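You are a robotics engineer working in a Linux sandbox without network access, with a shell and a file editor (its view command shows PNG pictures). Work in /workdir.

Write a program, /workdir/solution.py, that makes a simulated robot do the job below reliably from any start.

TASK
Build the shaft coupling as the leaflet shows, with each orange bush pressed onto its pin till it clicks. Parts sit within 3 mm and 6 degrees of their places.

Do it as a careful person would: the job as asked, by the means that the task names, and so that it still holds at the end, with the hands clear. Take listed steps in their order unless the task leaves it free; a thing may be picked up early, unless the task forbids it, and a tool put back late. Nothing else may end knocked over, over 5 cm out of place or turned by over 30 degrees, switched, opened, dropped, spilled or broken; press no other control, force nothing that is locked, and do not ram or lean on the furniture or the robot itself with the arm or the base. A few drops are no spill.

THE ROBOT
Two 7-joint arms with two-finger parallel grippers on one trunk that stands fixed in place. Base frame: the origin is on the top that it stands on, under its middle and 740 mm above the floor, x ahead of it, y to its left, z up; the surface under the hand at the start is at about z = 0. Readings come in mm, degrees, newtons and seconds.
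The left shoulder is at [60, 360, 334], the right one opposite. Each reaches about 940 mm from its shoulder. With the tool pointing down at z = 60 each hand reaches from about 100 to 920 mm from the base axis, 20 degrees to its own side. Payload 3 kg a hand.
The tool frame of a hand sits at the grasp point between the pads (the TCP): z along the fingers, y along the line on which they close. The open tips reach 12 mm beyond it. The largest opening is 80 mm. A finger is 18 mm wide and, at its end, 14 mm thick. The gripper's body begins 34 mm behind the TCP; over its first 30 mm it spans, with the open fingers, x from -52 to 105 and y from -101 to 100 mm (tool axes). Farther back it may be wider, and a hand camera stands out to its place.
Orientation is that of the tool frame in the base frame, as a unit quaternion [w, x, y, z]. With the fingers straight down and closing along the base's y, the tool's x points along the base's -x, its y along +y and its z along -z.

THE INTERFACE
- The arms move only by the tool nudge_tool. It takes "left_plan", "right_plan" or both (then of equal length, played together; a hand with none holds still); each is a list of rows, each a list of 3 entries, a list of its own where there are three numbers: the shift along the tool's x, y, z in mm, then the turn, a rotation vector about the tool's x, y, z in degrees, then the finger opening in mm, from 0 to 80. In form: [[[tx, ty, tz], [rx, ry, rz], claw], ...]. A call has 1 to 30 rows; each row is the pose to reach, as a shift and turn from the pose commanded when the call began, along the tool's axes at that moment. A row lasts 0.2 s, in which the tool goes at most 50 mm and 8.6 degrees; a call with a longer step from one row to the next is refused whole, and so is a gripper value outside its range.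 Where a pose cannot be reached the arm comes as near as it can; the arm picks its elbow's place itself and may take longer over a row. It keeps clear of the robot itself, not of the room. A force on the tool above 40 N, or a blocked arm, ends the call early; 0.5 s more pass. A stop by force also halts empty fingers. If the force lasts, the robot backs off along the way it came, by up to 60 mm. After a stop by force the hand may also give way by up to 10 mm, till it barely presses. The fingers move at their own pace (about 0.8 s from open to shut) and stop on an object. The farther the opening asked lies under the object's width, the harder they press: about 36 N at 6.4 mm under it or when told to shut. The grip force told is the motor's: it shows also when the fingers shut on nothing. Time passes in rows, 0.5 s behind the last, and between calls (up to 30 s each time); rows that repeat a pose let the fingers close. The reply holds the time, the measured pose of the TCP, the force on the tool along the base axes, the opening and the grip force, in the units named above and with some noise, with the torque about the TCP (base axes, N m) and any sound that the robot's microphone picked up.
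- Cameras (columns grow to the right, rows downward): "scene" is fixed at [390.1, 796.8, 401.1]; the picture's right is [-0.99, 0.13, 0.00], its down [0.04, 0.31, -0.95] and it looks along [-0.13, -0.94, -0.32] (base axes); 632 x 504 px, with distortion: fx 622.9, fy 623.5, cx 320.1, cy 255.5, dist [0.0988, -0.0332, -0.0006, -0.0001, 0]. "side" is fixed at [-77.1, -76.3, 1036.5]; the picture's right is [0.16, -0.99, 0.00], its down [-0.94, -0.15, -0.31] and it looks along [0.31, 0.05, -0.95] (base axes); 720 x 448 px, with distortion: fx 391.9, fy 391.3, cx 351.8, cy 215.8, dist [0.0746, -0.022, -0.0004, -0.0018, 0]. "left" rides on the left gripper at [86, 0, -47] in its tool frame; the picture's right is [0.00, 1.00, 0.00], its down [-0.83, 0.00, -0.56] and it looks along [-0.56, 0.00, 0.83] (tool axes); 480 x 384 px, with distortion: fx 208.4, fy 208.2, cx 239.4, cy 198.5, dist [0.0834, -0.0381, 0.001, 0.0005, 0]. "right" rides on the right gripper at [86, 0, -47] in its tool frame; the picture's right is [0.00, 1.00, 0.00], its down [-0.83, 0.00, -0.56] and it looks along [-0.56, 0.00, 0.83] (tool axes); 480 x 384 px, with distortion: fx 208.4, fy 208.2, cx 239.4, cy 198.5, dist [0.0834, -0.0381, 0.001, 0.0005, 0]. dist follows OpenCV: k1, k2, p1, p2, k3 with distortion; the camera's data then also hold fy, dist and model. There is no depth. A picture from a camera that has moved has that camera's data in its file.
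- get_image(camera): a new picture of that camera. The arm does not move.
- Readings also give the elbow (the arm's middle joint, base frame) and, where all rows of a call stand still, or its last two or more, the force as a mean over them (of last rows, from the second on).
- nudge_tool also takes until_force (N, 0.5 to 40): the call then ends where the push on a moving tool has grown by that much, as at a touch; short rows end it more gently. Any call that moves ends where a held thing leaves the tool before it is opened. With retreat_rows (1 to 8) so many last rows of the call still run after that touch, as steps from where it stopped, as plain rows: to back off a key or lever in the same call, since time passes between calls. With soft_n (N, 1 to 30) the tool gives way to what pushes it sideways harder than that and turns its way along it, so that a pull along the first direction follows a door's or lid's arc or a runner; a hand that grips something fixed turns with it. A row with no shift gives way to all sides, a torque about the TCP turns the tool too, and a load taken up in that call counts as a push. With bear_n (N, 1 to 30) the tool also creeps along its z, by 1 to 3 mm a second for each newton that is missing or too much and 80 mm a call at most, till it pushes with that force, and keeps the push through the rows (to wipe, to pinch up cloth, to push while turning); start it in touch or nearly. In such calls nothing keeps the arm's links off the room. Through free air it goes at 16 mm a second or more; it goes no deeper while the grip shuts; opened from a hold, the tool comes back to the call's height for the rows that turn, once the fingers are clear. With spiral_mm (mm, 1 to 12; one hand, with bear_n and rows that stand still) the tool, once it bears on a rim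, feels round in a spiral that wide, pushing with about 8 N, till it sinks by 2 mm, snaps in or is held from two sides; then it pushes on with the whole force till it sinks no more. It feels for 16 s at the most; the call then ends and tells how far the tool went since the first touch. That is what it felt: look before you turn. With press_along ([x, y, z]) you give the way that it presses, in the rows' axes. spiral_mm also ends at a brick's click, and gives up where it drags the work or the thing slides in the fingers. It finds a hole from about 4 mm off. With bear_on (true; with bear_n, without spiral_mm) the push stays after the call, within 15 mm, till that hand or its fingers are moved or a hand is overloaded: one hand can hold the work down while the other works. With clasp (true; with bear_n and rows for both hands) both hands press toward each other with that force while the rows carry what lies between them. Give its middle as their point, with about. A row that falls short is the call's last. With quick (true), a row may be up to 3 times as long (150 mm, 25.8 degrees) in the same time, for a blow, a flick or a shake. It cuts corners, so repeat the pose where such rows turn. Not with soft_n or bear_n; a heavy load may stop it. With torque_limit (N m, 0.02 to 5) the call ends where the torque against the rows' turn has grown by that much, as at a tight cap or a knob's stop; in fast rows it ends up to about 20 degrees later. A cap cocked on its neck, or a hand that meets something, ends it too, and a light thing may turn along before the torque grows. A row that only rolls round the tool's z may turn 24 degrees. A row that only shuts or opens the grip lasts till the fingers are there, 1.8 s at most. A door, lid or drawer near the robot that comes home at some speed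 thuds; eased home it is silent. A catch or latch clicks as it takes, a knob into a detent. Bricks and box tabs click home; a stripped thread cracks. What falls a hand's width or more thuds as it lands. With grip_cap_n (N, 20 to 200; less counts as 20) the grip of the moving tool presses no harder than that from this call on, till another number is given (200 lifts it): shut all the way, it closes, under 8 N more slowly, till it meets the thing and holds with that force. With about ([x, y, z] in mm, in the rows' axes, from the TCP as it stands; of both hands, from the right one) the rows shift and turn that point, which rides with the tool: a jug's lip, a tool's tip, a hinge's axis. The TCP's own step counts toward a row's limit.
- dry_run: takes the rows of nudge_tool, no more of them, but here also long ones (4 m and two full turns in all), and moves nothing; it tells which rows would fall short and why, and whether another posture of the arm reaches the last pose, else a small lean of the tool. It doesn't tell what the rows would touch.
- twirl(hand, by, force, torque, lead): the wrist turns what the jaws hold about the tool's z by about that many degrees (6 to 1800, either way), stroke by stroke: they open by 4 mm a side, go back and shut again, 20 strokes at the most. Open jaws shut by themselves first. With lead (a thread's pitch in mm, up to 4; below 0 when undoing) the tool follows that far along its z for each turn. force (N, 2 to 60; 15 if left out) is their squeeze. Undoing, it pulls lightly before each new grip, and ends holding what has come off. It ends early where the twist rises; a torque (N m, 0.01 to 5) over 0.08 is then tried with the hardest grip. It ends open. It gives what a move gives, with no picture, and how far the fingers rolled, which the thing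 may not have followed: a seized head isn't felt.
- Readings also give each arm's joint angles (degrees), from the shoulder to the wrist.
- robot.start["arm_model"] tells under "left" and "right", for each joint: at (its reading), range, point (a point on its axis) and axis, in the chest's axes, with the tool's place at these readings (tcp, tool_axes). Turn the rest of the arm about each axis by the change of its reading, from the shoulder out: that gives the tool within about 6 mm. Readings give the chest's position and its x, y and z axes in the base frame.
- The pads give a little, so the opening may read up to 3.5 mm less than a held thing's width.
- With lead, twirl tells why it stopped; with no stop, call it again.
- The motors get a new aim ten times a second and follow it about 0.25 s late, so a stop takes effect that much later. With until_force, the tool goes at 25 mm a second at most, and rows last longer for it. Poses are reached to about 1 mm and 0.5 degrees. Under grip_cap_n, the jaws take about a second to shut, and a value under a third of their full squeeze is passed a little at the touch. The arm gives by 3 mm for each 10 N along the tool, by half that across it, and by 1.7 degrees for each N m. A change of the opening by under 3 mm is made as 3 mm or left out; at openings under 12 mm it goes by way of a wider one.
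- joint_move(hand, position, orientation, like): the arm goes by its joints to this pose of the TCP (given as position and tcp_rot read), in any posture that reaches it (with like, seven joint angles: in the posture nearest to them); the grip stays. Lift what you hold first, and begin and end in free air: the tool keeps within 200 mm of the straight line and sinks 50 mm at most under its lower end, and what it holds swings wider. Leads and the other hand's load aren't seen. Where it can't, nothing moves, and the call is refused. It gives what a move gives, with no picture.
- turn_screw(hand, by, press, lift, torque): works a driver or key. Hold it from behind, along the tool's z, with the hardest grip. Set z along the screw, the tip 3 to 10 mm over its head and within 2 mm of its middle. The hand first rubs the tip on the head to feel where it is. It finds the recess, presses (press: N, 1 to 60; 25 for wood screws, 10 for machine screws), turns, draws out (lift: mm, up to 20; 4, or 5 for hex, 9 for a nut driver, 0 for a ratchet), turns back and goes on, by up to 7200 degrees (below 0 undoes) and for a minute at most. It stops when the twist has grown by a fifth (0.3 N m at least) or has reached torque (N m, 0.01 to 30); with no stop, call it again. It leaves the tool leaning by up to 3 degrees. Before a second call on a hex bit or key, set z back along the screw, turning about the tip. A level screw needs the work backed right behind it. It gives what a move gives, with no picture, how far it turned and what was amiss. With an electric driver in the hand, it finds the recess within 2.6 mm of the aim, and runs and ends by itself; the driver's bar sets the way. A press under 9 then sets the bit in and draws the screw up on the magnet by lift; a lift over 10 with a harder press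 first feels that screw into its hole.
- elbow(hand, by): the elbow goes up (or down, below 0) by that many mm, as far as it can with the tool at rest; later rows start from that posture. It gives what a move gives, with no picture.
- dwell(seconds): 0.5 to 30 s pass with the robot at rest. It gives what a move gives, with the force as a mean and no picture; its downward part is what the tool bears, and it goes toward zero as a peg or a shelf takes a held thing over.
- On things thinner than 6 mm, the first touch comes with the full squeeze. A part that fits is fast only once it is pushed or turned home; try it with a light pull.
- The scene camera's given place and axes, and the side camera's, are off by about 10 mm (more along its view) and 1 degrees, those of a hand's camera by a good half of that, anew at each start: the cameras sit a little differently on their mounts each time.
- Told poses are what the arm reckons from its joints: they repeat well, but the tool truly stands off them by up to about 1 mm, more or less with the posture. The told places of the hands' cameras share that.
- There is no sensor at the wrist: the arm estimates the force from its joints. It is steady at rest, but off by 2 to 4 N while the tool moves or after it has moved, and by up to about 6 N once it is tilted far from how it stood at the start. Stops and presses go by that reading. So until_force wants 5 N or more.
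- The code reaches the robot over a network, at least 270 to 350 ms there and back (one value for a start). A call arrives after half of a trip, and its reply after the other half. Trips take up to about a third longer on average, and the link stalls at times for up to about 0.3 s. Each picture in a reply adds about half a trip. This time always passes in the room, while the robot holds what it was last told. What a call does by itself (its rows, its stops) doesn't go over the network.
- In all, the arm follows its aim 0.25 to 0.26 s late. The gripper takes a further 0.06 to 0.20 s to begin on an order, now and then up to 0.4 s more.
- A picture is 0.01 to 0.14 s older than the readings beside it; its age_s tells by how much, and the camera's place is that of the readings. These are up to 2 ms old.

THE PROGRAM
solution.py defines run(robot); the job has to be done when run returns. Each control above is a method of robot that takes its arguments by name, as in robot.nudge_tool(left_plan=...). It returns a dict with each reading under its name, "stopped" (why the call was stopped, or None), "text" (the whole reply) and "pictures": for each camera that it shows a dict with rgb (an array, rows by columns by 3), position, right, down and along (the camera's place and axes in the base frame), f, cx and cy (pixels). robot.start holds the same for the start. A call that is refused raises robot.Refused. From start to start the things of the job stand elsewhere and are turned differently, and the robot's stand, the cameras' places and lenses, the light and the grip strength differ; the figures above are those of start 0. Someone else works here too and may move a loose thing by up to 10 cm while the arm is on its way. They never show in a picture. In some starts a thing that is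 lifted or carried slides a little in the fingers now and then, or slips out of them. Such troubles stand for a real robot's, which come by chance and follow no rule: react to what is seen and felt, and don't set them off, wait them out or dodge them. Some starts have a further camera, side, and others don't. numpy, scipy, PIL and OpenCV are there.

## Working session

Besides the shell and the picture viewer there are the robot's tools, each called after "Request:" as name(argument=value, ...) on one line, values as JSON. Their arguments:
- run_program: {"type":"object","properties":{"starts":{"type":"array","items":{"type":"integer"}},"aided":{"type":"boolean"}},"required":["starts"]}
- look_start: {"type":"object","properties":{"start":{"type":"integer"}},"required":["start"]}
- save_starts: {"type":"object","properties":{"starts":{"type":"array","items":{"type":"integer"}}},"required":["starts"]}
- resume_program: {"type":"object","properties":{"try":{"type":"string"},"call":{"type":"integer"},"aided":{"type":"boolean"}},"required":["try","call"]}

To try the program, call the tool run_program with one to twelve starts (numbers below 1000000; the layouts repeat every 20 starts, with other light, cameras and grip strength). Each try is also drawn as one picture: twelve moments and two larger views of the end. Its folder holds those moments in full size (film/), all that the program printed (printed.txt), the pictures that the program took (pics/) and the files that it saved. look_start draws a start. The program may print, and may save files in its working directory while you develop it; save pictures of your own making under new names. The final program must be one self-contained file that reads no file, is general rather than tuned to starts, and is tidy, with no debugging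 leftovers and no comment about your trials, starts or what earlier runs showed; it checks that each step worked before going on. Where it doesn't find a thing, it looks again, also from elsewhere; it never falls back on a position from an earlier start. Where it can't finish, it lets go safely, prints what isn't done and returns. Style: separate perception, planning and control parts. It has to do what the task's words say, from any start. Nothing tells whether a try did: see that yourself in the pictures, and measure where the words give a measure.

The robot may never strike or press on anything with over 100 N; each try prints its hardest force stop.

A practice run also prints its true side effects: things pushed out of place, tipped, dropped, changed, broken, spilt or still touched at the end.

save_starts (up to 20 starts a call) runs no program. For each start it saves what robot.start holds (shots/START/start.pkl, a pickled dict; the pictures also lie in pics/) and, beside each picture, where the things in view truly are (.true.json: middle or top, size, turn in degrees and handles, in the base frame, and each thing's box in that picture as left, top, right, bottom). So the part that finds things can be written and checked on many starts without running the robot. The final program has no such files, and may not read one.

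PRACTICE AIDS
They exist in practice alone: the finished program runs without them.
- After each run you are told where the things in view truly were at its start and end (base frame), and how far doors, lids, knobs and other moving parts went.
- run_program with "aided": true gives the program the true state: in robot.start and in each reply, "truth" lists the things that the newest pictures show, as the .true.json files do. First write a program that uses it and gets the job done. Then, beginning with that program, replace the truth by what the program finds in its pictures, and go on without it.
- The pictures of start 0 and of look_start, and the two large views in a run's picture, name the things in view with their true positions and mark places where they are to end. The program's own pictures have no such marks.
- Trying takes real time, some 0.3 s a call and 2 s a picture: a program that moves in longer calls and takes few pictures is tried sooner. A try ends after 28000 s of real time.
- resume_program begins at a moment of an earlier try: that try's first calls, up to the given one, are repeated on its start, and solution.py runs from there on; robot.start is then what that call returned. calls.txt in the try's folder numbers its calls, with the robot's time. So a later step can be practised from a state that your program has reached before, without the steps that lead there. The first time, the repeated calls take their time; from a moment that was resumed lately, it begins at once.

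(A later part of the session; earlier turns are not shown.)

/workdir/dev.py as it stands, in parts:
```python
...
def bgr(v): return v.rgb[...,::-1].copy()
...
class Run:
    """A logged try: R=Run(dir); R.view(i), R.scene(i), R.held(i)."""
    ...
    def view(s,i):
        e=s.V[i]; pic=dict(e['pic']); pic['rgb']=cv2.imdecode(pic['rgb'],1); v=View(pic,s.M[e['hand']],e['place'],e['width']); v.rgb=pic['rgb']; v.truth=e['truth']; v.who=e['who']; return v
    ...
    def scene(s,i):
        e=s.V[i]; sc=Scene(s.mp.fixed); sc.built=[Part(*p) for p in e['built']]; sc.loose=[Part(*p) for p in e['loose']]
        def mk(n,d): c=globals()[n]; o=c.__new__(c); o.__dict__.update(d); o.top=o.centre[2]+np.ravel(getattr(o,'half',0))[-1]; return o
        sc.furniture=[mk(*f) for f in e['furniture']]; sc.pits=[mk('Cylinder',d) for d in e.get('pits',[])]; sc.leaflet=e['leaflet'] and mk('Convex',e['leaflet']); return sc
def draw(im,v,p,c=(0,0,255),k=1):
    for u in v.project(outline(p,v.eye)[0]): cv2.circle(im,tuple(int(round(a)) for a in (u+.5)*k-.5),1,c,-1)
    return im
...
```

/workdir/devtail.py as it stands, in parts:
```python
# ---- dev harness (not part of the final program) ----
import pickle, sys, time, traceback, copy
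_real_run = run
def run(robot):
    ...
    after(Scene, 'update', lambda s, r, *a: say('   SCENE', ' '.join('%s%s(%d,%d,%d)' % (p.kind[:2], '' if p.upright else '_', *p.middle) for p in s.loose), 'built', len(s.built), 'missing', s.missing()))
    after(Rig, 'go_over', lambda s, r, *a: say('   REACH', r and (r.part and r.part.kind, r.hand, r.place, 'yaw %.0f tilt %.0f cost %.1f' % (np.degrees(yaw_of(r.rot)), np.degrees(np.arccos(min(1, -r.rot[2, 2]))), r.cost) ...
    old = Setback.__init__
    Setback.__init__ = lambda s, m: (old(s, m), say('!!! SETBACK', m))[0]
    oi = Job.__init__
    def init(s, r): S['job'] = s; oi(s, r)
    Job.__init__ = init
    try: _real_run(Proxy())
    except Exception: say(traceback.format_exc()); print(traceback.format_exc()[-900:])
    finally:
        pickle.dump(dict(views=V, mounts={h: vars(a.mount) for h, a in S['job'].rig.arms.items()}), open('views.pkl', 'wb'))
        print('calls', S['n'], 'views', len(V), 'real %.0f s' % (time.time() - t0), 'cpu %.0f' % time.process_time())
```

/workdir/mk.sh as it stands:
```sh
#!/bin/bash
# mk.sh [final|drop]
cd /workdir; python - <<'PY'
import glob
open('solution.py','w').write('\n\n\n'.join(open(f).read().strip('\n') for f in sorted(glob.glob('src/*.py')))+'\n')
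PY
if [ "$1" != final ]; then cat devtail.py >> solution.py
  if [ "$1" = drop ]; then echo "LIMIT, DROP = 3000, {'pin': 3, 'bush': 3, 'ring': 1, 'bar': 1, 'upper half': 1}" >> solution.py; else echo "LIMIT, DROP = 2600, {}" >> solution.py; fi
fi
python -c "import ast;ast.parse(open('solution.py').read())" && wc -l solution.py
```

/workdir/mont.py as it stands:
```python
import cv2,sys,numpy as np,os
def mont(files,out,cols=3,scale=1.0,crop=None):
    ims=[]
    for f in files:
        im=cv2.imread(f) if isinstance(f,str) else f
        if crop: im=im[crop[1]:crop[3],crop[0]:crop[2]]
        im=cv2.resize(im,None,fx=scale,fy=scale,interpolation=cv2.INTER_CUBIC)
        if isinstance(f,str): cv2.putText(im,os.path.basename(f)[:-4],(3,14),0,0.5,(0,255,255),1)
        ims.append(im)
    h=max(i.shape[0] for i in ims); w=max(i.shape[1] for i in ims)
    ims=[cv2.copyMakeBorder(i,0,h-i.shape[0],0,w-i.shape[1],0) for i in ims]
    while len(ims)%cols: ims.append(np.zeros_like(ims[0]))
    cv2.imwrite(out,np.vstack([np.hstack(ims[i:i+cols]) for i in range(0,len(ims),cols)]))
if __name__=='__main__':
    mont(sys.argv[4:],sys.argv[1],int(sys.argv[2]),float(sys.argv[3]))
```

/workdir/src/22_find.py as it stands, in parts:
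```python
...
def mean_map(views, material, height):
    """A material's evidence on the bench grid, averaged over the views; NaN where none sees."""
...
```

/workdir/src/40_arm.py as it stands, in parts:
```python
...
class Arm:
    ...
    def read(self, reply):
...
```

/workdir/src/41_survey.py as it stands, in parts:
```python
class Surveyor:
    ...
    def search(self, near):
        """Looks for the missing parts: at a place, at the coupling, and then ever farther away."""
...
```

Request:
run_program(starts=[40,42,43,44,47,50,56,58], aided=true)

```text
start 40: the program ran to its end; ended at 92 s after 50 calls; force stops 0; side effects: none; picture: runs/017_start40/film.png
truly, at the start (base frame, mm): brass distance ring middle [381.0, -46.0, 4.0], turned -140.0 degrees; drive pin middle [361.0, 282.0, 24.0], turned -99.0 degrees; drive pin middle [408.0, 149.0, 20.0], turned 140.0 degrees; drive pin middle [151.0, -27.0, 20.0], turned -126.0 degrees; drive pin middle [437.0, -115.0, 20.0], turned 49.0 degrees; drive pin middle [373.0, 46.0, 20.0], turned -40.0 degrees; drive pin middle [173.0, 252.0, 20.0], turned -97.0 degrees; upper coupling half middle [410.0, -331.0, 22.0], turned 99.0 degrees; line-up bar middle [328.0, 99.0, 47.0], turned 53.0 degrees; orange bush middle [105.0, -228.0, 9.0], turned -23.0 degrees; orange bush middle [363.0, -240.0, 9.0], turned 167.0 degrees; orange bush middle [276.0, -246.0, 9.0], turned -78.0 degrees; orange bush middle [440.0, 3.0, 9.0], turned -106.0 degrees; orange bush middle [178.0, -278.0, 9.0], turned -89.0 degrees; orange bush middle [233.0, -184.0, 9.0], turned 179.0 degrees; leaflet middle [589.0, -35.0, 133.0], turned -95.0 degrees
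truly, at the end (base frame, mm): brass distance ring middle [381.0, -46.0, 4.0], turned -140.0 degrees; drive pin middle [361.0, 282.0, 24.0], turned -99.0 degrees; drive pin middle [408.0, 149.0, 20.0], turned 140.0 degrees; drive pin middle [151.0, -27.0, 20.0], turned -126.0 degrees; drive pin middle [437.0, -115.0, 20.0], turned 49.0 degrees; drive pin middle [373.0, 46.0, 20.0], turned -40.0 degrees; drive pin middle [173.0, 252.0, 20.0], turned -97.0 degrees; upper coupling half middle [410.0, -331.0, 22.0], turned 99.0 degrees; line-up bar middle [328.0, 99.0, 47.0], turned 53.0 degrees; orange bush middle [105.0, -228.0, 9.0], turned -23.0 degrees; orange bush middle [363.0, -240.0, 9.0], turned 167.0 degrees; orange bush middle [276.0, -246.0, 9.0], turned -78.0 degrees; orange bush middle [440.0, 3.0, 9.0], turned -106.0 degrees; orange bush middle [178.0, -278.0, 9.0], turned -89.0 degrees; orange bush middle [233.0, -184.0, 9.0], turned 179.0 degrees; lower coupling half middle [280.0, -40.0, 31.0], turned -90.0 degrees
= old(self, *a, **k); fn(self, r, *a); return r
  File "solution.py", line 1023, in update
    self.loose += find_parts(kind, views, self.solids(), 0.55 if kind in self.missing() else 0.75)
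                  ~~~~~~~~~~^^^^^^^^^^^^^^^^^^^^^^^^^^^^^^^^^^^^^^^^^^^^^^^^^^^^^^^^^^^^^^^^^^^^^^
  File "solution.py", line 896, in find_parts
    for pixels, mat in list(blobs(view, kind, solids + solids_of(sure))):
                       ~~~~^^^^^^^^^^^^^^^^^^^^^^^^^^^^^^^^^^^^^^^^^^^^^
  File "solution.py", line 831, in blobs
    mask = view.blind_to(shape.material, solids).evidence[shape.material] > 0.5
           ~~~~~~~~~~~~~^^^^^^^^^^^^^^^^^^^^^^^^
  File "solution.py", line 485, in blind_to
    evidence, view = self.evidence[material].copy(), copy(self)
                                                     ~~~~^^^^^^
TypeError: 'module' object is not callable. Did you mean: 'copy.copy(...)'?

calls 50 views 20 real 63 s cpu 9

start 42: the program ran to its end; ended at 90 s after 49 calls; force stops 0; side effects: none; picture: runs/017_start42/film.png
truly, at the start (base frame, mm): brass distance ring middle [270.0, -186.0, 4.0], turned -40.0 degrees; drive pin middle [432.0, 42.0, 20.0], turned -162.0 degrees; drive pin middle [450.0, -112.0, 20.0], turned -83.0 degrees; drive pin middle [260.0, 259.0, 20.0], turned -43.0 degrees; drive pin middle [122.0, -63.0, 20.0], turned 145.0 degrees; drive pin middle [354.0, 40.0, 20.0], turned 144.0 degrees; drive pin middle [368.0, 228.0, 20.0], turned -173.0 degrees; upper coupling half middle [202.0, -448.0, 22.0], turned 105.0 degrees; line-up bar middle [541.0, 217.0, 47.0], turned 91.0 degrees; orange bush middle [183.0, -64.0, 9.0], turned 177.0 degrees; orange bush middle [391.0, -338.0, 9.0], turned 105.0 degrees; orange bush middle [473.0, -394.0, 9.0], turned -133.0 degrees; orange bush middle [409.0, -129.0, 9.0], turned 33.0 degrees; orange bush middle [191.0, -326.0, 9.0], turned -61.0 degrees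; orange bush middle [459.0, -268.0, 9.0], turned 0.0 degrees; leaflet middle [641.0, -182.0, 133.0], turned -89.0 degrees
truly, at the end (base frame, mm): brass distance ring middle [270.0, -186.0, 4.0], turned -40.0 degrees; drive pin middle [432.0, 42.0, 20.0], turned -162.0 degrees; drive pin middle [450.0, -112.0, 20.0], turned -83.0 degrees; drive pin middle [260.0, 259.0, 20.0], turned -43.0 degrees; drive pin middle [122.0, -63.0, 20.0], turned 145.0 degrees; drive pin middle [354.0, 40.0, 20.0], turned 144.0 degrees; drive pin middle [368.0, 228.0, 20.0], turned -173.0 degrees; upper coupling half middle [202.0, -448.0, 22.0], turned 105.0 degrees; line-up bar middle [541.0, 217.0, 47.0], turned 91.0 degrees; orange bush middle [183.0, -64.0, 9.0], turned 177.0 degrees; orange bush middle [391.0, -338.0, 9.0], turned 105.0 degrees; orange bush middle [473.0, -394.0, 9.0], turned -133.0 degrees; orange bush middle [409.0, -129.0, 9.0], turned 33.0 degrees; orange bush middle [191.0, -326.0, 9.0], turned -61.0 degrees; orange bush middle [459.0, -268.0, 9.0], turned 0.0 degrees; lower coupling half middle [330.0, -90.0, 31.0], turned -90.0 degrees
= old(self, *a, **k); fn(self, r, *a); return r
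  File "solution.py", line 1023, in update
    self.loose += find_parts(kind, views, self.solids(), 0.55 if kind in self.missing() else 0.75)
                  ~~~~~~~~~~^^^^^^^^^^^^^^^^^^^^^^^^^^^^^^^^^^^^^^^^^^^^^^^^^^^^^^^^^^^^^^^^^^^^^^
  File "solution.py", line 896, in find_parts
    for pixels, mat in list(blobs(view, kind, solids + solids_of(sure))):
                       ~~~~^^^^^^^^^^^^^^^^^^^^^^^^^^^^^^^^^^^^^^^^^^^^^
  File "solution.py", line 831, in blobs
    mask = view.blind_to(shape.material, solids).evidence[shape.material] > 0.5
           ~~~~~~~~~~~~~^^^^^^^^^^^^^^^^^^^^^^^^
  File "solution.py", line 485, in blind_to
    evidence, view = self.evidence[material].copy(), copy(self)
                                                     ~~~~^^^^^^
TypeError: 'module' object is not callable. Did you mean: 'copy.copy(...)'?

calls 49 views 20 real 61 s cpu 10

start 43: the program ran to its end; ended at 95 s after 50 calls; force stops 0; side effects: none; picture: runs/017_start43/film.png
truly, at the start (base frame, mm): brass distance ring middle [315.0, 192.0, 4.0], turned -107.0 degrees; drive pin middle [214.0, 370.0, 20.0], turned 46.0 degrees; drive pin middle [275.0, 380.0, 20.0], turned 168.0 degrees; drive pin middle [220.0, -126.0, 20.0], turned 70.0 degrees; drive pin middle [138.0, 194.0, 20.0], turned -157.0 degrees; drive pin middle [87.0, 36.0, 20.0], turned 61.0 degrees; drive pin middle [371.0, 37.0, 20.0], turned 112.0 degrees; upper coupling half middle [356.0, -305.0, 22.0], turned 144.0 degrees; line-up bar middle [501.0, 304.0, 47.0], turned -70.0 degrees; orange bush middle [178.0, -106.0, 9.0], turned -86.0 degrees; orange bush middle [130.0, -26.0, 9.0], turned 164.0 degrees; orange bush middle [158.0, 112.0, 9.0], turned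 -38.0 degrees; orange bush middle [113.0, 151.0, 9.0], turned -15.0 degrees; orange bush middle [231.0, 90.0, 9.0], turned -71.0 degrees; orange bush middle [165.0, -330.0, 9.0], turned 143.0 degrees; leaflet middle [507.0, 4.0, 133.0], turned -90.0 degrees
truly, at the end (base frame, mm): brass distance ring middle [315.0, 192.0, 4.0], turned -107.0 degrees; drive pin middle [214.0, 370.0, 20.0], turned 46.0 degrees; drive pin middle [275.0, 380.0, 20.0], turned 168.0 degrees; drive pin middle [220.0, -126.0, 20.0], turned 70.0 degrees; drive pin middle [138.0, 194.0, 20.0], turned -157.0 degrees; drive pin middle [87.0, 36.0, 20.0], turned 61.0 degrees; drive pin middle [371.0, 37.0, 20.0], turned 112.0 degrees; upper coupling half middle [356.0, -305.0, 22.0], turned 144.0 degrees; line-up bar middle [501.0, 304.0, 47.0], turned -70.0 degrees; orange bush middle [178.0, -106.0, 9.0], turned -86.0 degrees; orange bush middle [130.0, -26.0, 9.0], turned 164.0 degrees; orange bush middle [158.0, 112.0, 9.0], turned -38.0 degrees; orange bush middle [113.0, 151.0, 9.0], turned -15.0 degrees; orange bush middle [231.0, 90.0, 9.0], turned -71.0 degrees; orange bush middle [165.0, -330.0, 9.0], turned 143.0 degrees; lower coupling half middle [230.0, 10.0, 31.0], turned -90.0 degrees
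= old(self, *a, **k); fn(self, r, *a); return r
  File "solution.py", line 1023, in update
    self.loose += find_parts(kind, views, self.solids(), 0.55 if kind in self.missing() else 0.75)
                  ~~~~~~~~~~^^^^^^^^^^^^^^^^^^^^^^^^^^^^^^^^^^^^^^^^^^^^^^^^^^^^^^^^^^^^^^^^^^^^^^
  File "solution.py", line 896, in find_parts
    for pixels, mat in list(blobs(view, kind, solids + solids_of(sure))):
                       ~~~~^^^^^^^^^^^^^^^^^^^^^^^^^^^^^^^^^^^^^^^^^^^^^
  File "solution.py", line 831, in blobs
    mask = view.blind_to(shape.material, solids).evidence[shape.material] > 0.5
           ~~~~~~~~~~~~~^^^^^^^^^^^^^^^^^^^^^^^^
  File "solution.py", line 485, in blind_to
    evidence, view = self.evidence[material].copy(), copy(self)
                                                     ~~~~^^^^^^
TypeError: 'module' object is not callable. Did you mean: 'copy.copy(...)'?

calls 50 views 20 real 65 s cpu 10

start 44: the program ran to its end; ended at 92 s after 49 calls; force stops 0; side effects: none; picture: runs/017_start44/film.png
truly, at the start (base frame, mm): brass distance ring middle [119.0, -10.0, 4.0], turned 55.0 degrees; drive pin middle [436.0, 168.0, 20.0], turned -54.0 degrees; drive pin middle [365.0, 120.0, 20.0], turned 55.0 degrees; drive pin middle [256.0, 109.0, 20.0], turned 46.0 degrees; drive pin middle [194.0, 113.0, 20.0], turned -131.0 degrees; drive pin middle [430.0, 315.0, 20.0], turned 127.0 degrees; drive pin middle [389.0, -6.0, 20.0], turned 154.0 degrees; upper coupling half middle [393.0, -286.0, 22.0], turned -116.0 degrees; line-up bar middle [127.0, 77.0, 47.0], turned -36.0 degrees; orange bush middle [93.0, -222.0, 9.0], turned -112.0 degrees; orange bush middle [412.0, -108.0, 9.0], turned -21.0 degrees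; orange bush middle [324.0, -72.0, 9.0], turned 41.0 degrees; orange bush middle [380.0, 72.0, 9.0], turned -47.0 degrees; orange bush middle [37.0, -129.0, 9.0], turned -73.0 degrees; orange bush middle [211.0, -136.0, 9.0], turned 136.0 degrees; leaflet middle [578.0, 30.0, 133.0], turned -90.0 degrees
truly, at the end (base frame, mm): brass distance ring middle [119.0, -10.0, 4.0], turned 55.0 degrees; drive pin middle [436.0, 168.0, 20.0], turned -54.0 degrees; drive pin middle [365.0, 120.0, 20.0], turned 55.0 degrees; drive pin middle [256.0, 109.0, 20.0], turned 46.0 degrees; drive pin middle [194.0, 113.0, 20.0], turned -131.0 degrees; drive pin middle [430.0, 315.0, 20.0], turned 127.0 degrees; drive pin middle [389.0, -6.0, 20.0], turned 154.0 degrees; upper coupling half middle [393.0, -286.0, 22.0], turned -116.0 degrees; line-up bar middle [127.0, 77.0, 47.0], turned -36.0 degrees; orange bush middle [93.0, -222.0, 9.0], turned -112.0 degrees; orange bush middle [412.0, -108.0, 9.0], turned -21.0 degrees; orange bush middle [324.0, -72.0, 9.0], turned 41.0 degrees; orange bush middle [380.0, 72.0, 9.0], turned -47.0 degrees; orange bush middle [37.0, -129.0, 9.0], turned -73.0 degrees; orange bush middle [211.0, -136.0, 9.0], turned 136.0 degrees; lower coupling half middle [280.0, 10.0, 31.0], turned -90.0 degrees
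= old(self, *a, **k); fn(self, r, *a); return r
  File "solution.py", line 1023, in update
    self.loose += find_parts(kind, views, self.solids(), 0.55 if kind in self.missing() else 0.75)
                  ~~~~~~~~~~^^^^^^^^^^^^^^^^^^^^^^^^^^^^^^^^^^^^^^^^^^^^^^^^^^^^^^^^^^^^^^^^^^^^^^
  File "solution.py", line 896, in find_parts
    for pixels, mat in list(blobs(view, kind, solids + solids_of(sure))):
                       ~~~~^^^^^^^^^^^^^^^^^^^^^^^^^^^^^^^^^^^^^^^^^^^^^
  File "solution.py", line 831, in blobs
    mask = view.blind_to(shape.material, solids).evidence[shape.material] > 0.5
           ~~~~~~~~~~~~~^^^^^^^^^^^^^^^^^^^^^^^^
  File "solution.py", line 485, in blind_to
    evidence, view = self.evidence[material].copy(), copy(self)
                                                     ~~~~^^^^^^
TypeError: 'module' object is not callable. Did you mean: 'copy.copy(...)'?

calls 49 views 20 real 68 s cpu 10

start 47: the program ran to its end; ended at 96 s after 50 calls; force stops 0; side effects: none; picture: runs/017_start47/film.png
truly, at the start (base frame, mm): brass distance ring middle [317.0, 109.0, 4.0], turned -148.0 degrees; drive pin middle [170.0, 266.0, 20.0], turned -134.0 degrees; drive pin middle [453.0, 51.0, 20.0], turned -163.0 degrees; drive pin middle [146.0, 106.0, 20.0], turned -131.0 degrees; drive pin middle [254.0, 86.0, 20.0], turned -106.0 degrees; drive pin middle [341.0, -95.0, 20.0], turned 146.0 degrees; drive pin middle [493.0, 356.0, 20.0], turned 160.0 degrees; upper coupling half middle [388.0, -213.0, 22.0], turned 112.0 degrees; line-up bar middle [387.0, 134.0, 47.0], turned -103.0 degrees; orange bush middle [213.0, -247.0, 9.0], turned 155.0 degrees; orange bush middle [171.0, -176.0, 9.0], turned 25.0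 degrees; orange bush middle [206.0, -28.0, 9.0], turned 175.0 degrees; orange bush middle [75.0, -146.0, 9.0], turned -144.0 degrees; orange bush middle [494.0, -209.0, 9.0], turned -36.0 degrees; orange bush middle [265.0, -71.0, 9.0], turned -47.0 degrees; leaflet middle [622.0, 123.0, 133.0], turned -89.0 degrees
truly, at the end (base frame, mm): brass distance ring middle [317.0, 109.0, 4.0], turned -148.0 degrees; drive pin middle [170.0, 266.0, 20.0], turned -134.0 degrees; drive pin middle [453.0, 51.0, 20.0], turned -163.0 degrees; drive pin middle [146.0, 106.0, 20.0], turned -131.0 degrees; drive pin middle [254.0, 86.0, 20.0], turned -106.0 degrees; drive pin middle [341.0, -95.0, 20.0], turned 146.0 degrees; drive pin middle [493.0, 356.0, 20.0], turned 160.0 degrees; upper coupling half middle [388.0, -213.0, 22.0], turned 112.0 degrees; line-up bar middle [387.0, 134.0, 47.0], turned -103.0 degrees; orange bush middle [213.0, -247.0, 9.0], turned 155.0 degrees; orange bush middle [171.0, -176.0, 9.0], turned 25.0 degrees; orange bush middle [206.0, -28.0, 9.0], turned 175.0 degrees; orange bush middle [75.0, -146.0, 9.0], turned -144.0 degrees; orange bush middle [494.0, -209.0, 9.0], turned -36.0 degrees; orange bush middle [265.0, -71.0, 9.0], turned -47.0 degrees; lower coupling half middle [330.0, 10.0, 31.0], turned -90.0 degrees
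= old(self, *a, **k); fn(self, r, *a); return r
  File "solution.py", line 1023, in update
    self.loose += find_parts(kind, views, self.solids(), 0.55 if kind in self.missing() else 0.75)
                  ~~~~~~~~~~^^^^^^^^^^^^^^^^^^^^^^^^^^^^^^^^^^^^^^^^^^^^^^^^^^^^^^^^^^^^^^^^^^^^^^
  File "solution.py", line 896, in find_parts
    for pixels, mat in list(blobs(view, kind, solids + solids_of(sure))):
                       ~~~~^^^^^^^^^^^^^^^^^^^^^^^^^^^^^^^^^^^^^^^^^^^^^
  File "solution.py", line 831, in blobs
    mask = view.blind_to(shape.material, solids).evidence[shape.material] > 0.5
           ~~~~~~~~~~~~~^^^^^^^^^^^^^^^^^^^^^^^^
  File "solution.py", line 485, in blind_to
    evidence, view = self.evidence[material].copy(), copy(self)
                                                     ~~~~^^^^^^
TypeError: 'module' object is not callable. Did you mean: 'copy.copy(...)'?

calls 50 views 20 real 65 s cpu 10

start 50: the program ran to its end; ended at 86 s after 48 calls; force stops 0; side effects: none; picture: runs/017_start50/film.png
truly, at the start (base frame, mm): brass distance ring middle [448.0, 203.0, 4.0], turned -14.0 degrees; drive pin middle [430.0, -164.0, 20.0], turned -56.0 degrees; drive pin middle [312.0, -281.0, 20.0], turned -27.0 degrees; drive pin middle [218.0, -216.0, 20.0], turned -111.0 degrees; drive pin middle [242.0, 77.0, 20.0], turned -134.0 degrees; drive pin middle [199.0, -75.0, 20.0], turned -27.0 degrees; drive pin middle [356.0, 159.0, 20.0], turned 40.0 degrees; upper coupling half middle [365.0, -375.0, 22.0], turned 17.0 degrees; line-up bar middle [552.0, 70.0, 47.0], turned 130.0 degrees; orange bush middle [231.0, -122.0, 9.0], turned -119.0 degrees; orange bush middle [323.0, -80.0, 9.0], turned -113.0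 degrees; orange bush middle [340.0, -480.0, 9.0], turned 20.0 degrees; orange bush middle [165.0, -171.0, 9.0], turned -148.0 degrees; orange bush middle [118.0, -238.0, 9.0], turned 76.0 degrees; orange bush middle [185.0, -492.0, 9.0], turned -51.0 degrees; leaflet middle [555.0, -228.0, 133.0], turned -91.0 degrees
truly, at the end (base frame, mm): brass distance ring middle [448.0, 203.0, 4.0], turned -14.0 degrees; drive pin middle [430.0, -164.0, 20.0], turned -56.0 degrees; drive pin middle [312.0, -281.0, 20.0], turned -27.0 degrees; drive pin middle [218.0, -216.0, 20.0], turned -111.0 degrees; drive pin middle [242.0, 77.0, 20.0], turned -134.0 degrees; drive pin middle [199.0, -75.0, 20.0], turned -27.0 degrees; drive pin middle [356.0, 159.0, 20.0], turned 40.0 degrees; upper coupling half middle [365.0, -375.0, 22.0], turned 17.0 degrees; line-up bar middle [552.0, 70.0, 47.0], turned 130.0 degrees; orange bush middle [231.0, -122.0, 9.0], turned -119.0 degrees; orange bush middle [323.0, -80.0, 9.0], turned -113.0 degrees; orange bush middle [340.0, -480.0, 9.0], turned 20.0 degrees; orange bush middle [165.0, -171.0, 9.0], turned -148.0 degrees; orange bush middle [118.0, -238.0, 9.0], turned 76.0 degrees; orange bush middle [185.0, -492.0, 9.0], turned -51.0 degrees; lower coupling half middle [330.0, -190.0, 31.0], turned -90.0 degrees
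= old(self, *a, **k); fn(self, r, *a); return r
  File "solution.py", line 1023, in update
    self.loose += find_parts(kind, views, self.solids(), 0.55 if kind in self.missing() else 0.75)
                  ~~~~~~~~~~^^^^^^^^^^^^^^^^^^^^^^^^^^^^^^^^^^^^^^^^^^^^^^^^^^^^^^^^^^^^^^^^^^^^^^
  File "solution.py", line 896, in find_parts
    for pixels, mat in list(blobs(view, kind, solids + solids_of(sure))):
                       ~~~~^^^^^^^^^^^^^^^^^^^^^^^^^^^^^^^^^^^^^^^^^^^^^
  File "solution.py", line 831, in blobs
    mask = view.blind_to(shape.material, solids).evidence[shape.material] > 0.5
           ~~~~~~~~~~~~~^^^^^^^^^^^^^^^^^^^^^^^^
  File "solution.py", line 485, in blind_to
    evidence, view = self.evidence[material].copy(), copy(self)
                                                     ~~~~^^^^^^
TypeError: 'module' object is not callable. Did you mean: 'copy.copy(...)'?

calls 48 views 20 real 61 s cpu 9

start 56: the program ran to its end; ended at 97 s after 51 calls; force stops 0; side effects: none; picture: runs/017_start56/film.png
truly, at the start (base frame, mm): brass distance ring middle [136.0, 230.0, 4.0], turned -174.0 degrees; drive pin middle [244.0, 431.0, 20.0], turned 171.0 degrees; drive pin middle [503.0, 386.0, 20.0], turned 55.0 degrees; drive pin middle [173.0, -53.0, 20.0], turned -40.0 degrees; drive pin middle [381.0, 151.0, 20.0], turned 12.0 degrees; drive pin middle [387.0, 217.0, 20.0], turned 149.0 degrees; drive pin middle [343.0, -63.0, 20.0], turned 52.0 degrees; upper coupling half middle [248.0, -225.0, 22.0], turned 169.0 degrees; line-up bar middle [383.0, 36.0, 47.0], turned -35.0 degrees; orange bush middle [207.0, 192.0, 9.0], turned 85.0 degrees; orange bush middle [112.0, -147.0, 9.0], turned -119.0 degrees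; orange bush middle [278.0, -54.0, 9.0], turned 52.0 degrees; orange bush middle [275.0, 145.0, 9.0], turned -16.0 degrees; orange bush middle [108.0, -246.0, 9.0], turned 37.0 degrees; orange bush middle [392.0, -169.0, 9.0], turned 98.0 degrees; leaflet middle [570.0, 45.0, 133.0], turned -97.0 degrees
truly, at the end (base frame, mm): brass distance ring middle [136.0, 230.0, 4.0], turned -174.0 degrees; drive pin middle [244.0, 431.0, 20.0], turned 171.0 degrees; drive pin middle [503.0, 386.0, 20.0], turned 55.0 degrees; drive pin middle [173.0, -53.0, 20.0], turned -40.0 degrees; drive pin middle [381.0, 151.0, 20.0], turned 12.0 degrees; drive pin middle [387.0, 217.0, 20.0], turned 149.0 degrees; drive pin middle [343.0, -63.0, 20.0], turned 52.0 degrees; upper coupling half middle [248.0, -225.0, 22.0], turned 169.0 degrees; line-up bar middle [383.0, 36.0, 47.0], turned -35.0 degrees; orange bush middle [207.0, 192.0, 9.0], turned 85.0 degrees; orange bush middle [112.0, -147.0, 9.0], turned -119.0 degrees; orange bush middle [278.0, -54.0, 9.0], turned 52.0 degrees; orange bush middle [275.0, 145.0, 9.0], turned -16.0 degrees; orange bush middle [108.0, -246.0, 9.0], turned 37.0 degrees; orange bush middle [392.0, -169.0, 9.0], turned 98.0 degrees; lower coupling half middle [280.0, 60.0, 31.0], turned -90.0 degrees
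truly, parts that move: brown box lid flap turns from 90 (shut) to 0 (open) degrees: 0 at the start, 0 to 0 on the way, 0 at the end
= old(self, *a, **k); fn(self, r, *a); return r
  File "solution.py", line 1023, in update
    self.loose += find_parts(kind, views, self.solids(), 0.55 if kind in self.missing() else 0.75)
                  ~~~~~~~~~~^^^^^^^^^^^^^^^^^^^^^^^^^^^^^^^^^^^^^^^^^^^^^^^^^^^^^^^^^^^^^^^^^^^^^^
  File "solution.py", line 896, in find_parts
    for pixels, mat in list(blobs(view, kind, solids + solids_of(sure))):
                       ~~~~^^^^^^^^^^^^^^^^^^^^^^^^^^^^^^^^^^^^^^^^^^^^^
  File "solution.py", line 831, in blobs
    mask = view.blind_to(shape.material, solids).evidence[shape.material] > 0.5
           ~~~~~~~~~~~~~^^^^^^^^^^^^^^^^^^^^^^^^
  File "solution.py", line 485, in blind_to
    evidence, view = self.evidence[material].copy(), copy(self)
                                                     ~~~~^^^^^^
TypeError: 'module' object is not callable. Did you mean: 'copy.copy(...)'?

calls 51 views 20 real 72 s cpu 11

start 58: the program ran to its end; ended at 92 s after 49 calls; force stops 0; side effects: none; picture: runs/017_start58/film.png
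truly, at the start (base frame, mm): brass distance ring middle [131.0, 242.0, 4.0], turned -123.0 degrees; drive pin middle [455.0, 20.0, 20.0], turned -29.0 degrees; drive pin middle [415.0, 211.0, 9.0], turned 0.0 degrees; drive pin middle [266.0, -66.0, 20.0], turned 91.0 degrees; drive pin middle [414.0, 104.0, 20.0], turned -136.0 degrees; drive pin middle [247.0, 101.0, 20.0], turned 156.0 degrees; drive pin middle [446.0, -25.0, 20.0], turned 146.0 degrees; upper coupling half middle [318.0, -392.0, 22.0], turned 67.0 degrees; line-up bar middle [394.0, 153.0, 47.0], turned 68.0 degrees; orange bush middle [392.0, -208.0, 9.0], turned 174.0 degrees; orange bush middle [400.0, -71.0, 9.0], turned -116.0 degrees; orange bush middle [215.0, -98.0, 9.0], turned 138.0 degrees; orange bush middle [475.0, 123.0, 9.0], turned 110.0 degrees; orange bush middle [274.0, -159.0, 9.0], turned -179.0 degrees; orange bush middle [346.0, -257.0, 9.0], turned -58.0 degrees; leaflet middle [644.0, 43.0, 133.0], turned -87.0 degrees
truly, at the end (base frame, mm): brass distance ring middle [131.0, 242.0, 4.0], turned -123.0 degrees; drive pin middle [455.0, 20.0, 20.0], turned -29.0 degrees; drive pin middle [415.0, 211.0, 9.0], turned 0.0 degrees; drive pin middle [266.0, -66.0, 20.0], turned 91.0 degrees; drive pin middle [414.0, 104.0, 20.0], turned -136.0 degrees; drive pin middle [247.0, 101.0, 20.0], turned 156.0 degrees; drive pin middle [446.0, -25.0, 20.0], turned 146.0 degrees; upper coupling half middle [318.0, -392.0, 22.0], turned 67.0 degrees; line-up bar middle [394.0, 153.0, 47.0], turned 68.0 degrees; orange bush middle [392.0, -208.0, 9.0], turned 174.0 degrees; orange bush middle [400.0, -71.0, 9.0], turned -116.0 degrees; orange bush middle [215.0, -98.0,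 9.0], turned 138.0 degrees; orange bush middle [475.0, 123.0, 9.0], turned 110.0 degrees; orange bush middle [274.0, -159.0, 9.0], turned -179.0 degrees; orange bush middle [346.0, -257.0, 9.0], turned -58.0 degrees; lower coupling half middle [330.0, 10.0, 31.0], turned -90.0 degrees
= old(self, *a, **k); fn(self, r, *a); return r
  File "solution.py", line 1023, in update
    self.loose += find_parts(kind, views, self.solids(), 0.55 if kind in self.missing() else 0.75)
                  ~~~~~~~~~~^^^^^^^^^^^^^^^^^^^^^^^^^^^^^^^^^^^^^^^^^^^^^^^^^^^^^^^^^^^^^^^^^^^^^^
  File "solution.py", line 896, in find_parts
    for pixels, mat in list(blobs(view, kind, solids + solids_of(sure))):
                       ~~~~^^^^^^^^^^^^^^^^^^^^^^^^^^^^^^^^^^^^^^^^^^^^^
  File "solution.py", line 831, in blobs
    mask = view.blind_to(shape.material, solids).evidence[shape.material] > 0.5
           ~~~~~~~~~~~~~^^^^^^^^^^^^^^^^^^^^^^^^
  File "solution.py", line 485, in blind_to
    evidence, view = self.evidence[material].copy(), copy(self)
                                                     ~~~~^^^^^^
TypeError: 'module' object is not callable. Did you mean: 'copy.copy(...)'?

calls 49 views 20 real 66 s cpu 10
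```

```bash
cd /workdir && sed -i 's/^import pickle, sys, time, traceback, copy/import pickle, sys, time, traceback/; s/print(traceback.format_exc()\[-900:\])/print(traceback.format_exc()[-300:])/' devtail.py && ./mk.sh && grep -h LEAFLET runs/017*/log.txt | cut -c1-250
cat > sm.py <<'EOF'
# short summary of a batch: python sm.py 018
import sys,glob,re
for d in sorted(glob.glob('runs/%s*'%sys.argv[1])):
    L=open(d+'/log.txt').read().split('\n'); out=[]; n=0
    for l in L:
        m=re.match(r'(\d+) ',l)
        if m: n=int(m[1])
        if 'GRIP' in l: w=l.split(); k=re.search(r'\] (ring|pin|bush|upper|bar)',l)[1]; out.append(k[:2]+{'FIT':'','STAND':'^','SHIFT':'~','None':''}[w[2]]+('' if w[1]=='True' else '?'))
        elif 'DONE' in l: out[-1]+='+' if 'bush' not in l or 'click True' in l else '+(noclick)'
        elif 'SETBACK' in l: out.append('[%d %s]'%(n,l[12:]))
        elif 'PERCHED' in l: out.append('<perch %d>'%n)
        elif 'Traceback' in l: out.append('CRASH')
        elif ' dry ' in l: out.append('dry%d'%n)
        elif 'REFUSED' in l: out.append('ref%d'%n)
        elif 'REACH None' in l: out.append('noreach%d'%n)
        elif ' press ' in l and 'look' in l: out.append('press%d'%n)
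        elif 'spiral' in l or 'since the first touch' in l: out.append('spiral%d'%n)
    print(d[5:],n,' '.join(out))
EOF
```

```text
2280 solution.py
   LEAFLET [588.4 -38.3 134. ] [589.0, -35.0, 133.0] pits 6 furniture [(244.0, 189.0, 18), (244.0, 112.0, 7), (245.0, 266.0, 7), (280.0, -40.0, 8)]
   LEAFLET [ 639.9 -158.4  134. ] [641.0, -182.0, 133.0] pits 7 furniture [(295.0, 138.0, 18), (417.0, 187.0, 30), (295.0, 62.0, 7), (295.0, 215.0, 7), (419.0, 158.0, 7), (330.0, -90.0, 8)]
   LEAFLET [506.    4.8 134. ] [507.0, 4.0, 133.0] pits 7 furniture [(193.0, 239.0, 18), (317.0, 289.0, 30), (195.0, 162.0, 7), (195.0, 317.0, 7), (320.0, 256.0, 7), (320.0, 323.0, 7), (230.0, 10.0, 8)]
   LEAFLET [577.7  30.8 134. ] [578.0, 30.0, 133.0] pits 3 furniture [(243.0, 239.0, 18), (368.0, 290.0, 32), (244.0, 161.0, 7), (244.0, 315.0, 7), (368.0, 258.0, 7), (369.0, 322.0, 7), (280.0, 11.0, 8)]
   LEAFLET [621.9 123.  134. ] [622.0, 123.0, 133.0] pits 7 furniture [(295.0, 239.0, 16), (417.0, 290.0, 30), (294.0, 162.0, 7), (295.0, 316.0, 7), (420.0, 257.0, 7), (419.0, 322.0, 7), (330.0, 10.0, 8)]
   LEAFLET [ 554.9 -235.1  134. ] [555.0, -228.0, 133.0] pits 7 furniture [(295.0, 38.0, 16), (419.0, 86.0, 30), (295.0, -37.0, 7), (294.0, 115.0, 7), (420.0, 57.0, 7), (330.0, -190.0, 8)]
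   LEAFLET [568.4  43.4 134. ] [570.0, 45.0, 133.0] pits 7 furniture [(243.0, 290.0, 18), (367.0, 339.0, 32), (244.0, 212.0, 7), (244.0, 368.0, 7), (369.0, 306.0, 7), (369.0, 372.0, 7), (280.0, 60.0, 8)]
   LEAFLET [643.7  45.1 134. ] [644.0, 43.0, 133.0] pits 7 furniture [(295.0, 239.0, 18), (417.0, 289.0, 30), (294.0, 161.0, 7), (294.0, 316.0, 7), (420.0, 256.0, 7), (420.0, 323.0, 7), (330.0, 10.0, 8)]
```

Request:
run_program(starts=[43], aided=true)

```text
start 43: the program ran to its end; ended at 1035 s after 477 calls; force stops 0; side effects: none; picture: runs/018_start43/film.png
truly, at the start (base frame, mm): brass distance ring middle [315.0, 192.0, 4.0], turned -107.0 degrees; drive pin middle [214.0, 370.0, 20.0], turned 46.0 degrees; drive pin middle [275.0, 380.0, 20.0], turned 168.0 degrees; drive pin middle [220.0, -126.0, 20.0], turned 70.0 degrees; drive pin middle [138.0, 194.0, 20.0], turned -157.0 degrees; drive pin middle [87.0, 36.0, 20.0], turned 61.0 degrees; drive pin middle [371.0, 37.0, 20.0], turned 112.0 degrees; upper coupling half middle [356.0, -305.0, 22.0], turned 144.0 degrees; line-up bar middle [501.0, 304.0, 47.0], turned -70.0 degrees; orange bush middle [178.0, -106.0, 9.0], turned -86.0 degrees; orange bush middle [130.0, -26.0, 9.0], turned 164.0 degrees; orange bush middle [158.0, 112.0, 9.0], turned -38.0 degrees; orange bush middle [113.0, 151.0, 9.0], turned -15.0 degrees; orange bush middle [231.0, 90.0, 9.0], turned -71.0 degrees; orange bush middle [165.0, -330.0, 9.0], turned 143.0 degrees; leaflet middle [507.0, 4.0, 133.0], turned -90.0 degrees
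truly, at the end (base frame, mm): brass distance ring middle [231.0, 9.0, 54.0], turned -34.0 degrees; drive pin middle [232.0, 45.0, 55.0], turned 134.0 degrees; drive pin middle [262.0, 26.0, 55.0], turned 50.0 degrees; drive pin middle [200.0, -7.0, 55.0], turned 128.0 degrees; drive pin middle [201.0, 28.0, 55.0], turned -158.0 degrees; drive pin middle [230.0, -25.0, 55.0], turned 120.0 degrees; drive pin middle [261.0, -9.0, 55.0], turned -130.0 degrees; upper coupling half middle [231.0, 10.0, 80.0], turned 148.0 degrees; line-up bar middle [231.0, 10.0, 74.0], turned 76.0 degrees; orange bush middle [261.0, -9.0, 66.0], turned 119.0 degrees; orange bush middle [230.0, -25.0, 66.0], turned -168.0 degrees; orange bush middle [262.0, 26.0, 66.0], turned 129.0 degrees; orange bush middle [200.0, -7.0, 66.0], turned -15.0 degrees; orange bush middle [232.0, 45.0, 66.0], turned -164.0 degrees; orange bush middle [201.0, 28.0, 66.0], turned 50.0 degrees
Setback: a pin does not show in its seat.
Setback: a bush is not where it seemed.
The coupling is built.
calls 477 views 133 real 1072 s cpu 141
```

```bash
cd /workdir && python sm.py 018; f=runs/018_start43/log.txt; for n in $(grep -n SETBACK $f | cut -d: -f1); do sed -n "$((n-9)),$((n))p" $f | cut -c1-200; echo; done
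cat > t25.py <<'EOF'
exec(open('dev.py').read())
ims=[]
R=Run('017_start40'); sc=R.scene(19); V=[R.view(i) for i,e in enumerate(R.V[:20]) if e['who']=='survey']
for m,h in (('steel',4),('mat',4),('steel',28)):
    m=mean_map(V,m,h); im=np.dstack([np.nan_to_num(m)*255]*3).astype(np.uint8); ims.append(cv2.resize(im[::-1,::-1][120:260,130:270],None,fx=3,fy=3,interpolation=0))
R=Run('018_start43'); L=open('runs/018_start43/log.txt').read().split('\n')
for k,l in enumerate(L):
    if 'SETBACK' in l:
        i=int([x for x in L[:k] if ' look ' in x][-1].split()[-1]); v=R.view(i); sc=R.scene(i); im=bgr(v)
        for p in sc.built+sc.loose: draw(im,v,p)
        ims.append(im[:,30:450].copy())
mont([cv2.resize(i,(420,400)) for i in ims],'v/a.png',3,1.0)
EOF
python t25.py
```

```text
018_start43 477 ri+ pi+ pi+ pi+ pi+ pi [177 a pin does not show in its seat] pi+ bu+ bu+ bu spiral284+ [296 a bush is not where it seemed] bu^ bu+ bu^ bu+ bu+ up+ ba+
171 go r line_up<seat t372 [230.7 -25.8  97.2] err [-0.2 -0.6  0.2] F [-1.6, -0.3, 0.0] w 6.7  
172 look r look_with_load<seat view 54
   HELD [-20.4  -0.   34.8] [ 28.7  -0.  -49.6] pin [230.6 -26.1  77.1] off [0.6 0.9 0.1] tilt 0/0
   SEAT [230.4 -25.5  35.3] lower half [231.3   9.2  25.3] off [ 0.3  0.2 -5.7] tilt 0/0 yaw -1.5
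173 go r line_up<seat t374 [230.3 -25.7  94.6] err [ 0.3 -0.3 -0.4] F [-1.3, -0.3, 0.2] w 6.7  
174 go r push_in<seat t378 [230.3 -25.7  68.3] err [0.  0.5 6.8] F [-1.7, 1.0, -0.4] w 6.7  ["stopped in row 18 (right hand): the force on the tool changed by as much as was asked; the commanded pose 
175 go r release<seat t380 [230.3 -25.7  75.1] err [-0.3 -0.3 -0.2] F [-1.5, 0.6, -1.4] w 15.8  
176 go r rise<seat t382 [230.3 -25.7 158.3] err [ 0.   0.1 -0.3] F [0.9, -0.8, -2.4] w 15.8  
177 look r confirm<seat view 55
!!! SETBACK a pin does not show in its seat

   DONE bush [200.1  -7.6  66.3] off [ 0.1 -0.6  0.3] tilt 0/0 click True real 587
289 jm r take t623 [231.8  89.4 137.6] err [0.3 0.5 0.7] F [0.2, 0.1, -0.6] w 25.0 q [ 71  12  -1 134  -5  44 -16] dq 2 
   REACH ('bush', 'right', array([231.8,  89.4,  18.4]), 'yaw 90 tilt 10 cost 2.4', 33, False, 'FIT')
291 go r take t626 [231.8  89.4 137.6] err [0.3 0.4 0.6] F [0.1, 0.2, -0.6] w 33.0  
292 look r take view 84
293 go r take t631 [231.9  90.2  39.9] err [-0.4 -0.1  0.1] F [0.2, 0.0, 0.4] w 33.0  
294 look r take view 85
295 go r take t635 [231.8  90.2  17.9] err [-0.   0.4  0. ] F [0.9, 0.0, -0.8] w 33.0  
296 look r take view 86
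!!! SETBACK a bush is not where it seemed
```

View /workdir/v/a.png

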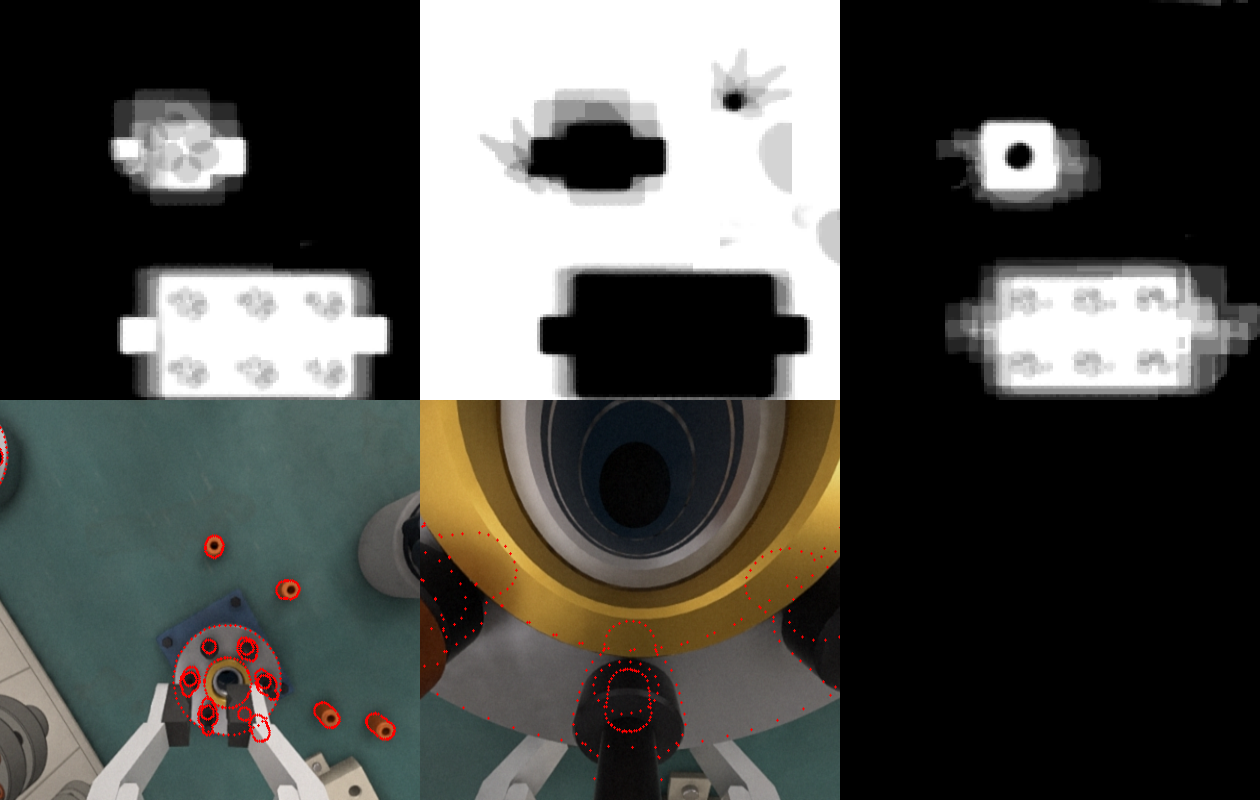

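```bash
cd /workdir && f=runs/018_start43/log.txt; n=$(grep -n "^284 " $f | cut -d: -f1); sed -n "$((n-22)),$((n+5))p" $f | sed 's/\["stopped in row \([0-9]*\).*/STOP\1/' | cut -c1-240
```

```text
268 look r look_with_load<seat view 80
   HELD [ 2.1 -0.  18.2] [ -9.8   0.  -56.5] bush [200.9  -8.3 129.1] off [-1.1 -1.3  0.1] tilt 0/0
   SEAT [200.5  -7.8  57.5] lower half [231.4   8.9  25.5] off [ 0.4 -1.1 -5.5] tilt 0/0 yaw 0.7
269 go r line_up<seat t582 [201.3  -7.1 100.8] err [ 0.1 -0.8  0.5] F [0.0, -0.6, -0.4] w 17.9  
270 go r line_up<seat t583 [201.2  -6.3 100.8] err [ 0.3 -0.4  0.7] F [0.4, -0.9, -0.5] w 17.9  
271 look r look_with_load<seat view 81
   HELD [ 2.1  0.  18.2] [ -9.8   0.  -56.5] bush [200.7  -7.4  92.2] off [-1.3 -0.4  0.2] tilt 0/0
   SEAT [200.   -7.8  57.9] lower half [231.4   9.2  25.9] off [ 0.4 -0.8 -5.1] tilt 0/0 yaw 0.6
272 go r line_up<seat t585 [200.8  -7.   98.2] err [ 0.6 -0.7  0.5] F [0.1, 0.2, -0.1] w 17.9  
273 go r line_up<seat t586 [200.2  -6.4  98.2] err [ 0.3 -0.   0.5] F [-0.3, 0.2, -0.3] w 17.9  
274 go r line_up<seat t587 [200.4  -7.   98.2] err [ 0.1 -0.5  0.6] F [0.2, 0.1, -0.2] w 17.9  
275 go r push_in<seat t590 [200.4  -7.   68.3] err [ 0.1 -0.1 23.3] F [0.8, -2.2, 0.3] w 17.9  STOP8
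276 go r push_in<seat t591 [200.4  -7.   68.3] err [ 0.3  0.2 23.1] F [-0.1, -2.5, 1.7] w 17.9  STOP5
277 go r seat t593 [200.4  -7.  101.2] err [0.3 0.3 0.1] F [1.0, -0.7, 0.1] w 17.9  
278 look r look_with_load<seat view 82
   HELD [ 2.1 -0.  18.2] [ -9.8   0.  -56.5] bush [199.9  -7.4  92. ] off [-1.1 -0.4 -0. ] tilt 0/1
   SEAT [200.2  -7.3  57.7] lower half [231.3   9.4  25.7] off [ 0.3 -0.6 -5.3] tilt 0/0 yaw 0.5
279 go r line_up<seat t595 [201.   -6.5  98. ] err [ 0.8 -0.3  0.5] F [0.3, 0.2, -0.4] w 17.9  
280 go r line_up<seat t596 [200.1  -6.3  98. ] err [0.1 0.3 0.1] F [0.4, 0.6, 0.2] w 17.9  
281 go r line_up<seat t598 [200.9  -6.9  98. ] err [0.4 0.7 0. ] F [0.3, 0.0, 0.0] w 17.9  
282 go r push_in<seat t600 [200.9  -6.9  68.3] err [ 0.2  0.4 23.7] F [0.5, 0.3, -0.1] w 17.9  STOP8
283 go r push_in<seat t602 [200.9  -6.9  68.3] err [ 0.3  0.6 23.2] F [0.6, 1.3, -0.2] w 17.9  STOP5
284 go r push_in<seat t606 [200.9  -6.9  91.5] err [  0.2   0.5 -14.8] F [-0.6, 0.2, 3.9] w 17.9  ['the right tool went since the first touch: [-0.5, -0.6, -14.7]', 'stopped in row 3 (right hand): it sank and bears again, or is held from tw
285 go r seat t609 [201.1  -6.4  66.7] err [0.  0.3 8.7] F [-0.1, 1.5, 1.3] w 17.9  ['heard: snap', "stopped in row 11 (right hand): the force on the tool changed by as much as was asked; the commanded pose now lies on the row's line, as fa
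286 go r release<seat t611 [201.1  -6.4  75.4] err [ 0.  -0.7  0.1] F [-0.4, 1.7, 0.8] w 25.0  
287 go r rise<seat t613 [201.1  -6.4 138. ] err [-0.3  0.2 -0. ] F [0.1, -0.8, -0.7] w 25.0  
288 look r confirm<seat view 83
   DONE bush [200.1  -7.6  66.3] off [ 0.1 -0.6  0.3] tilt 0/0 click True real 587
```

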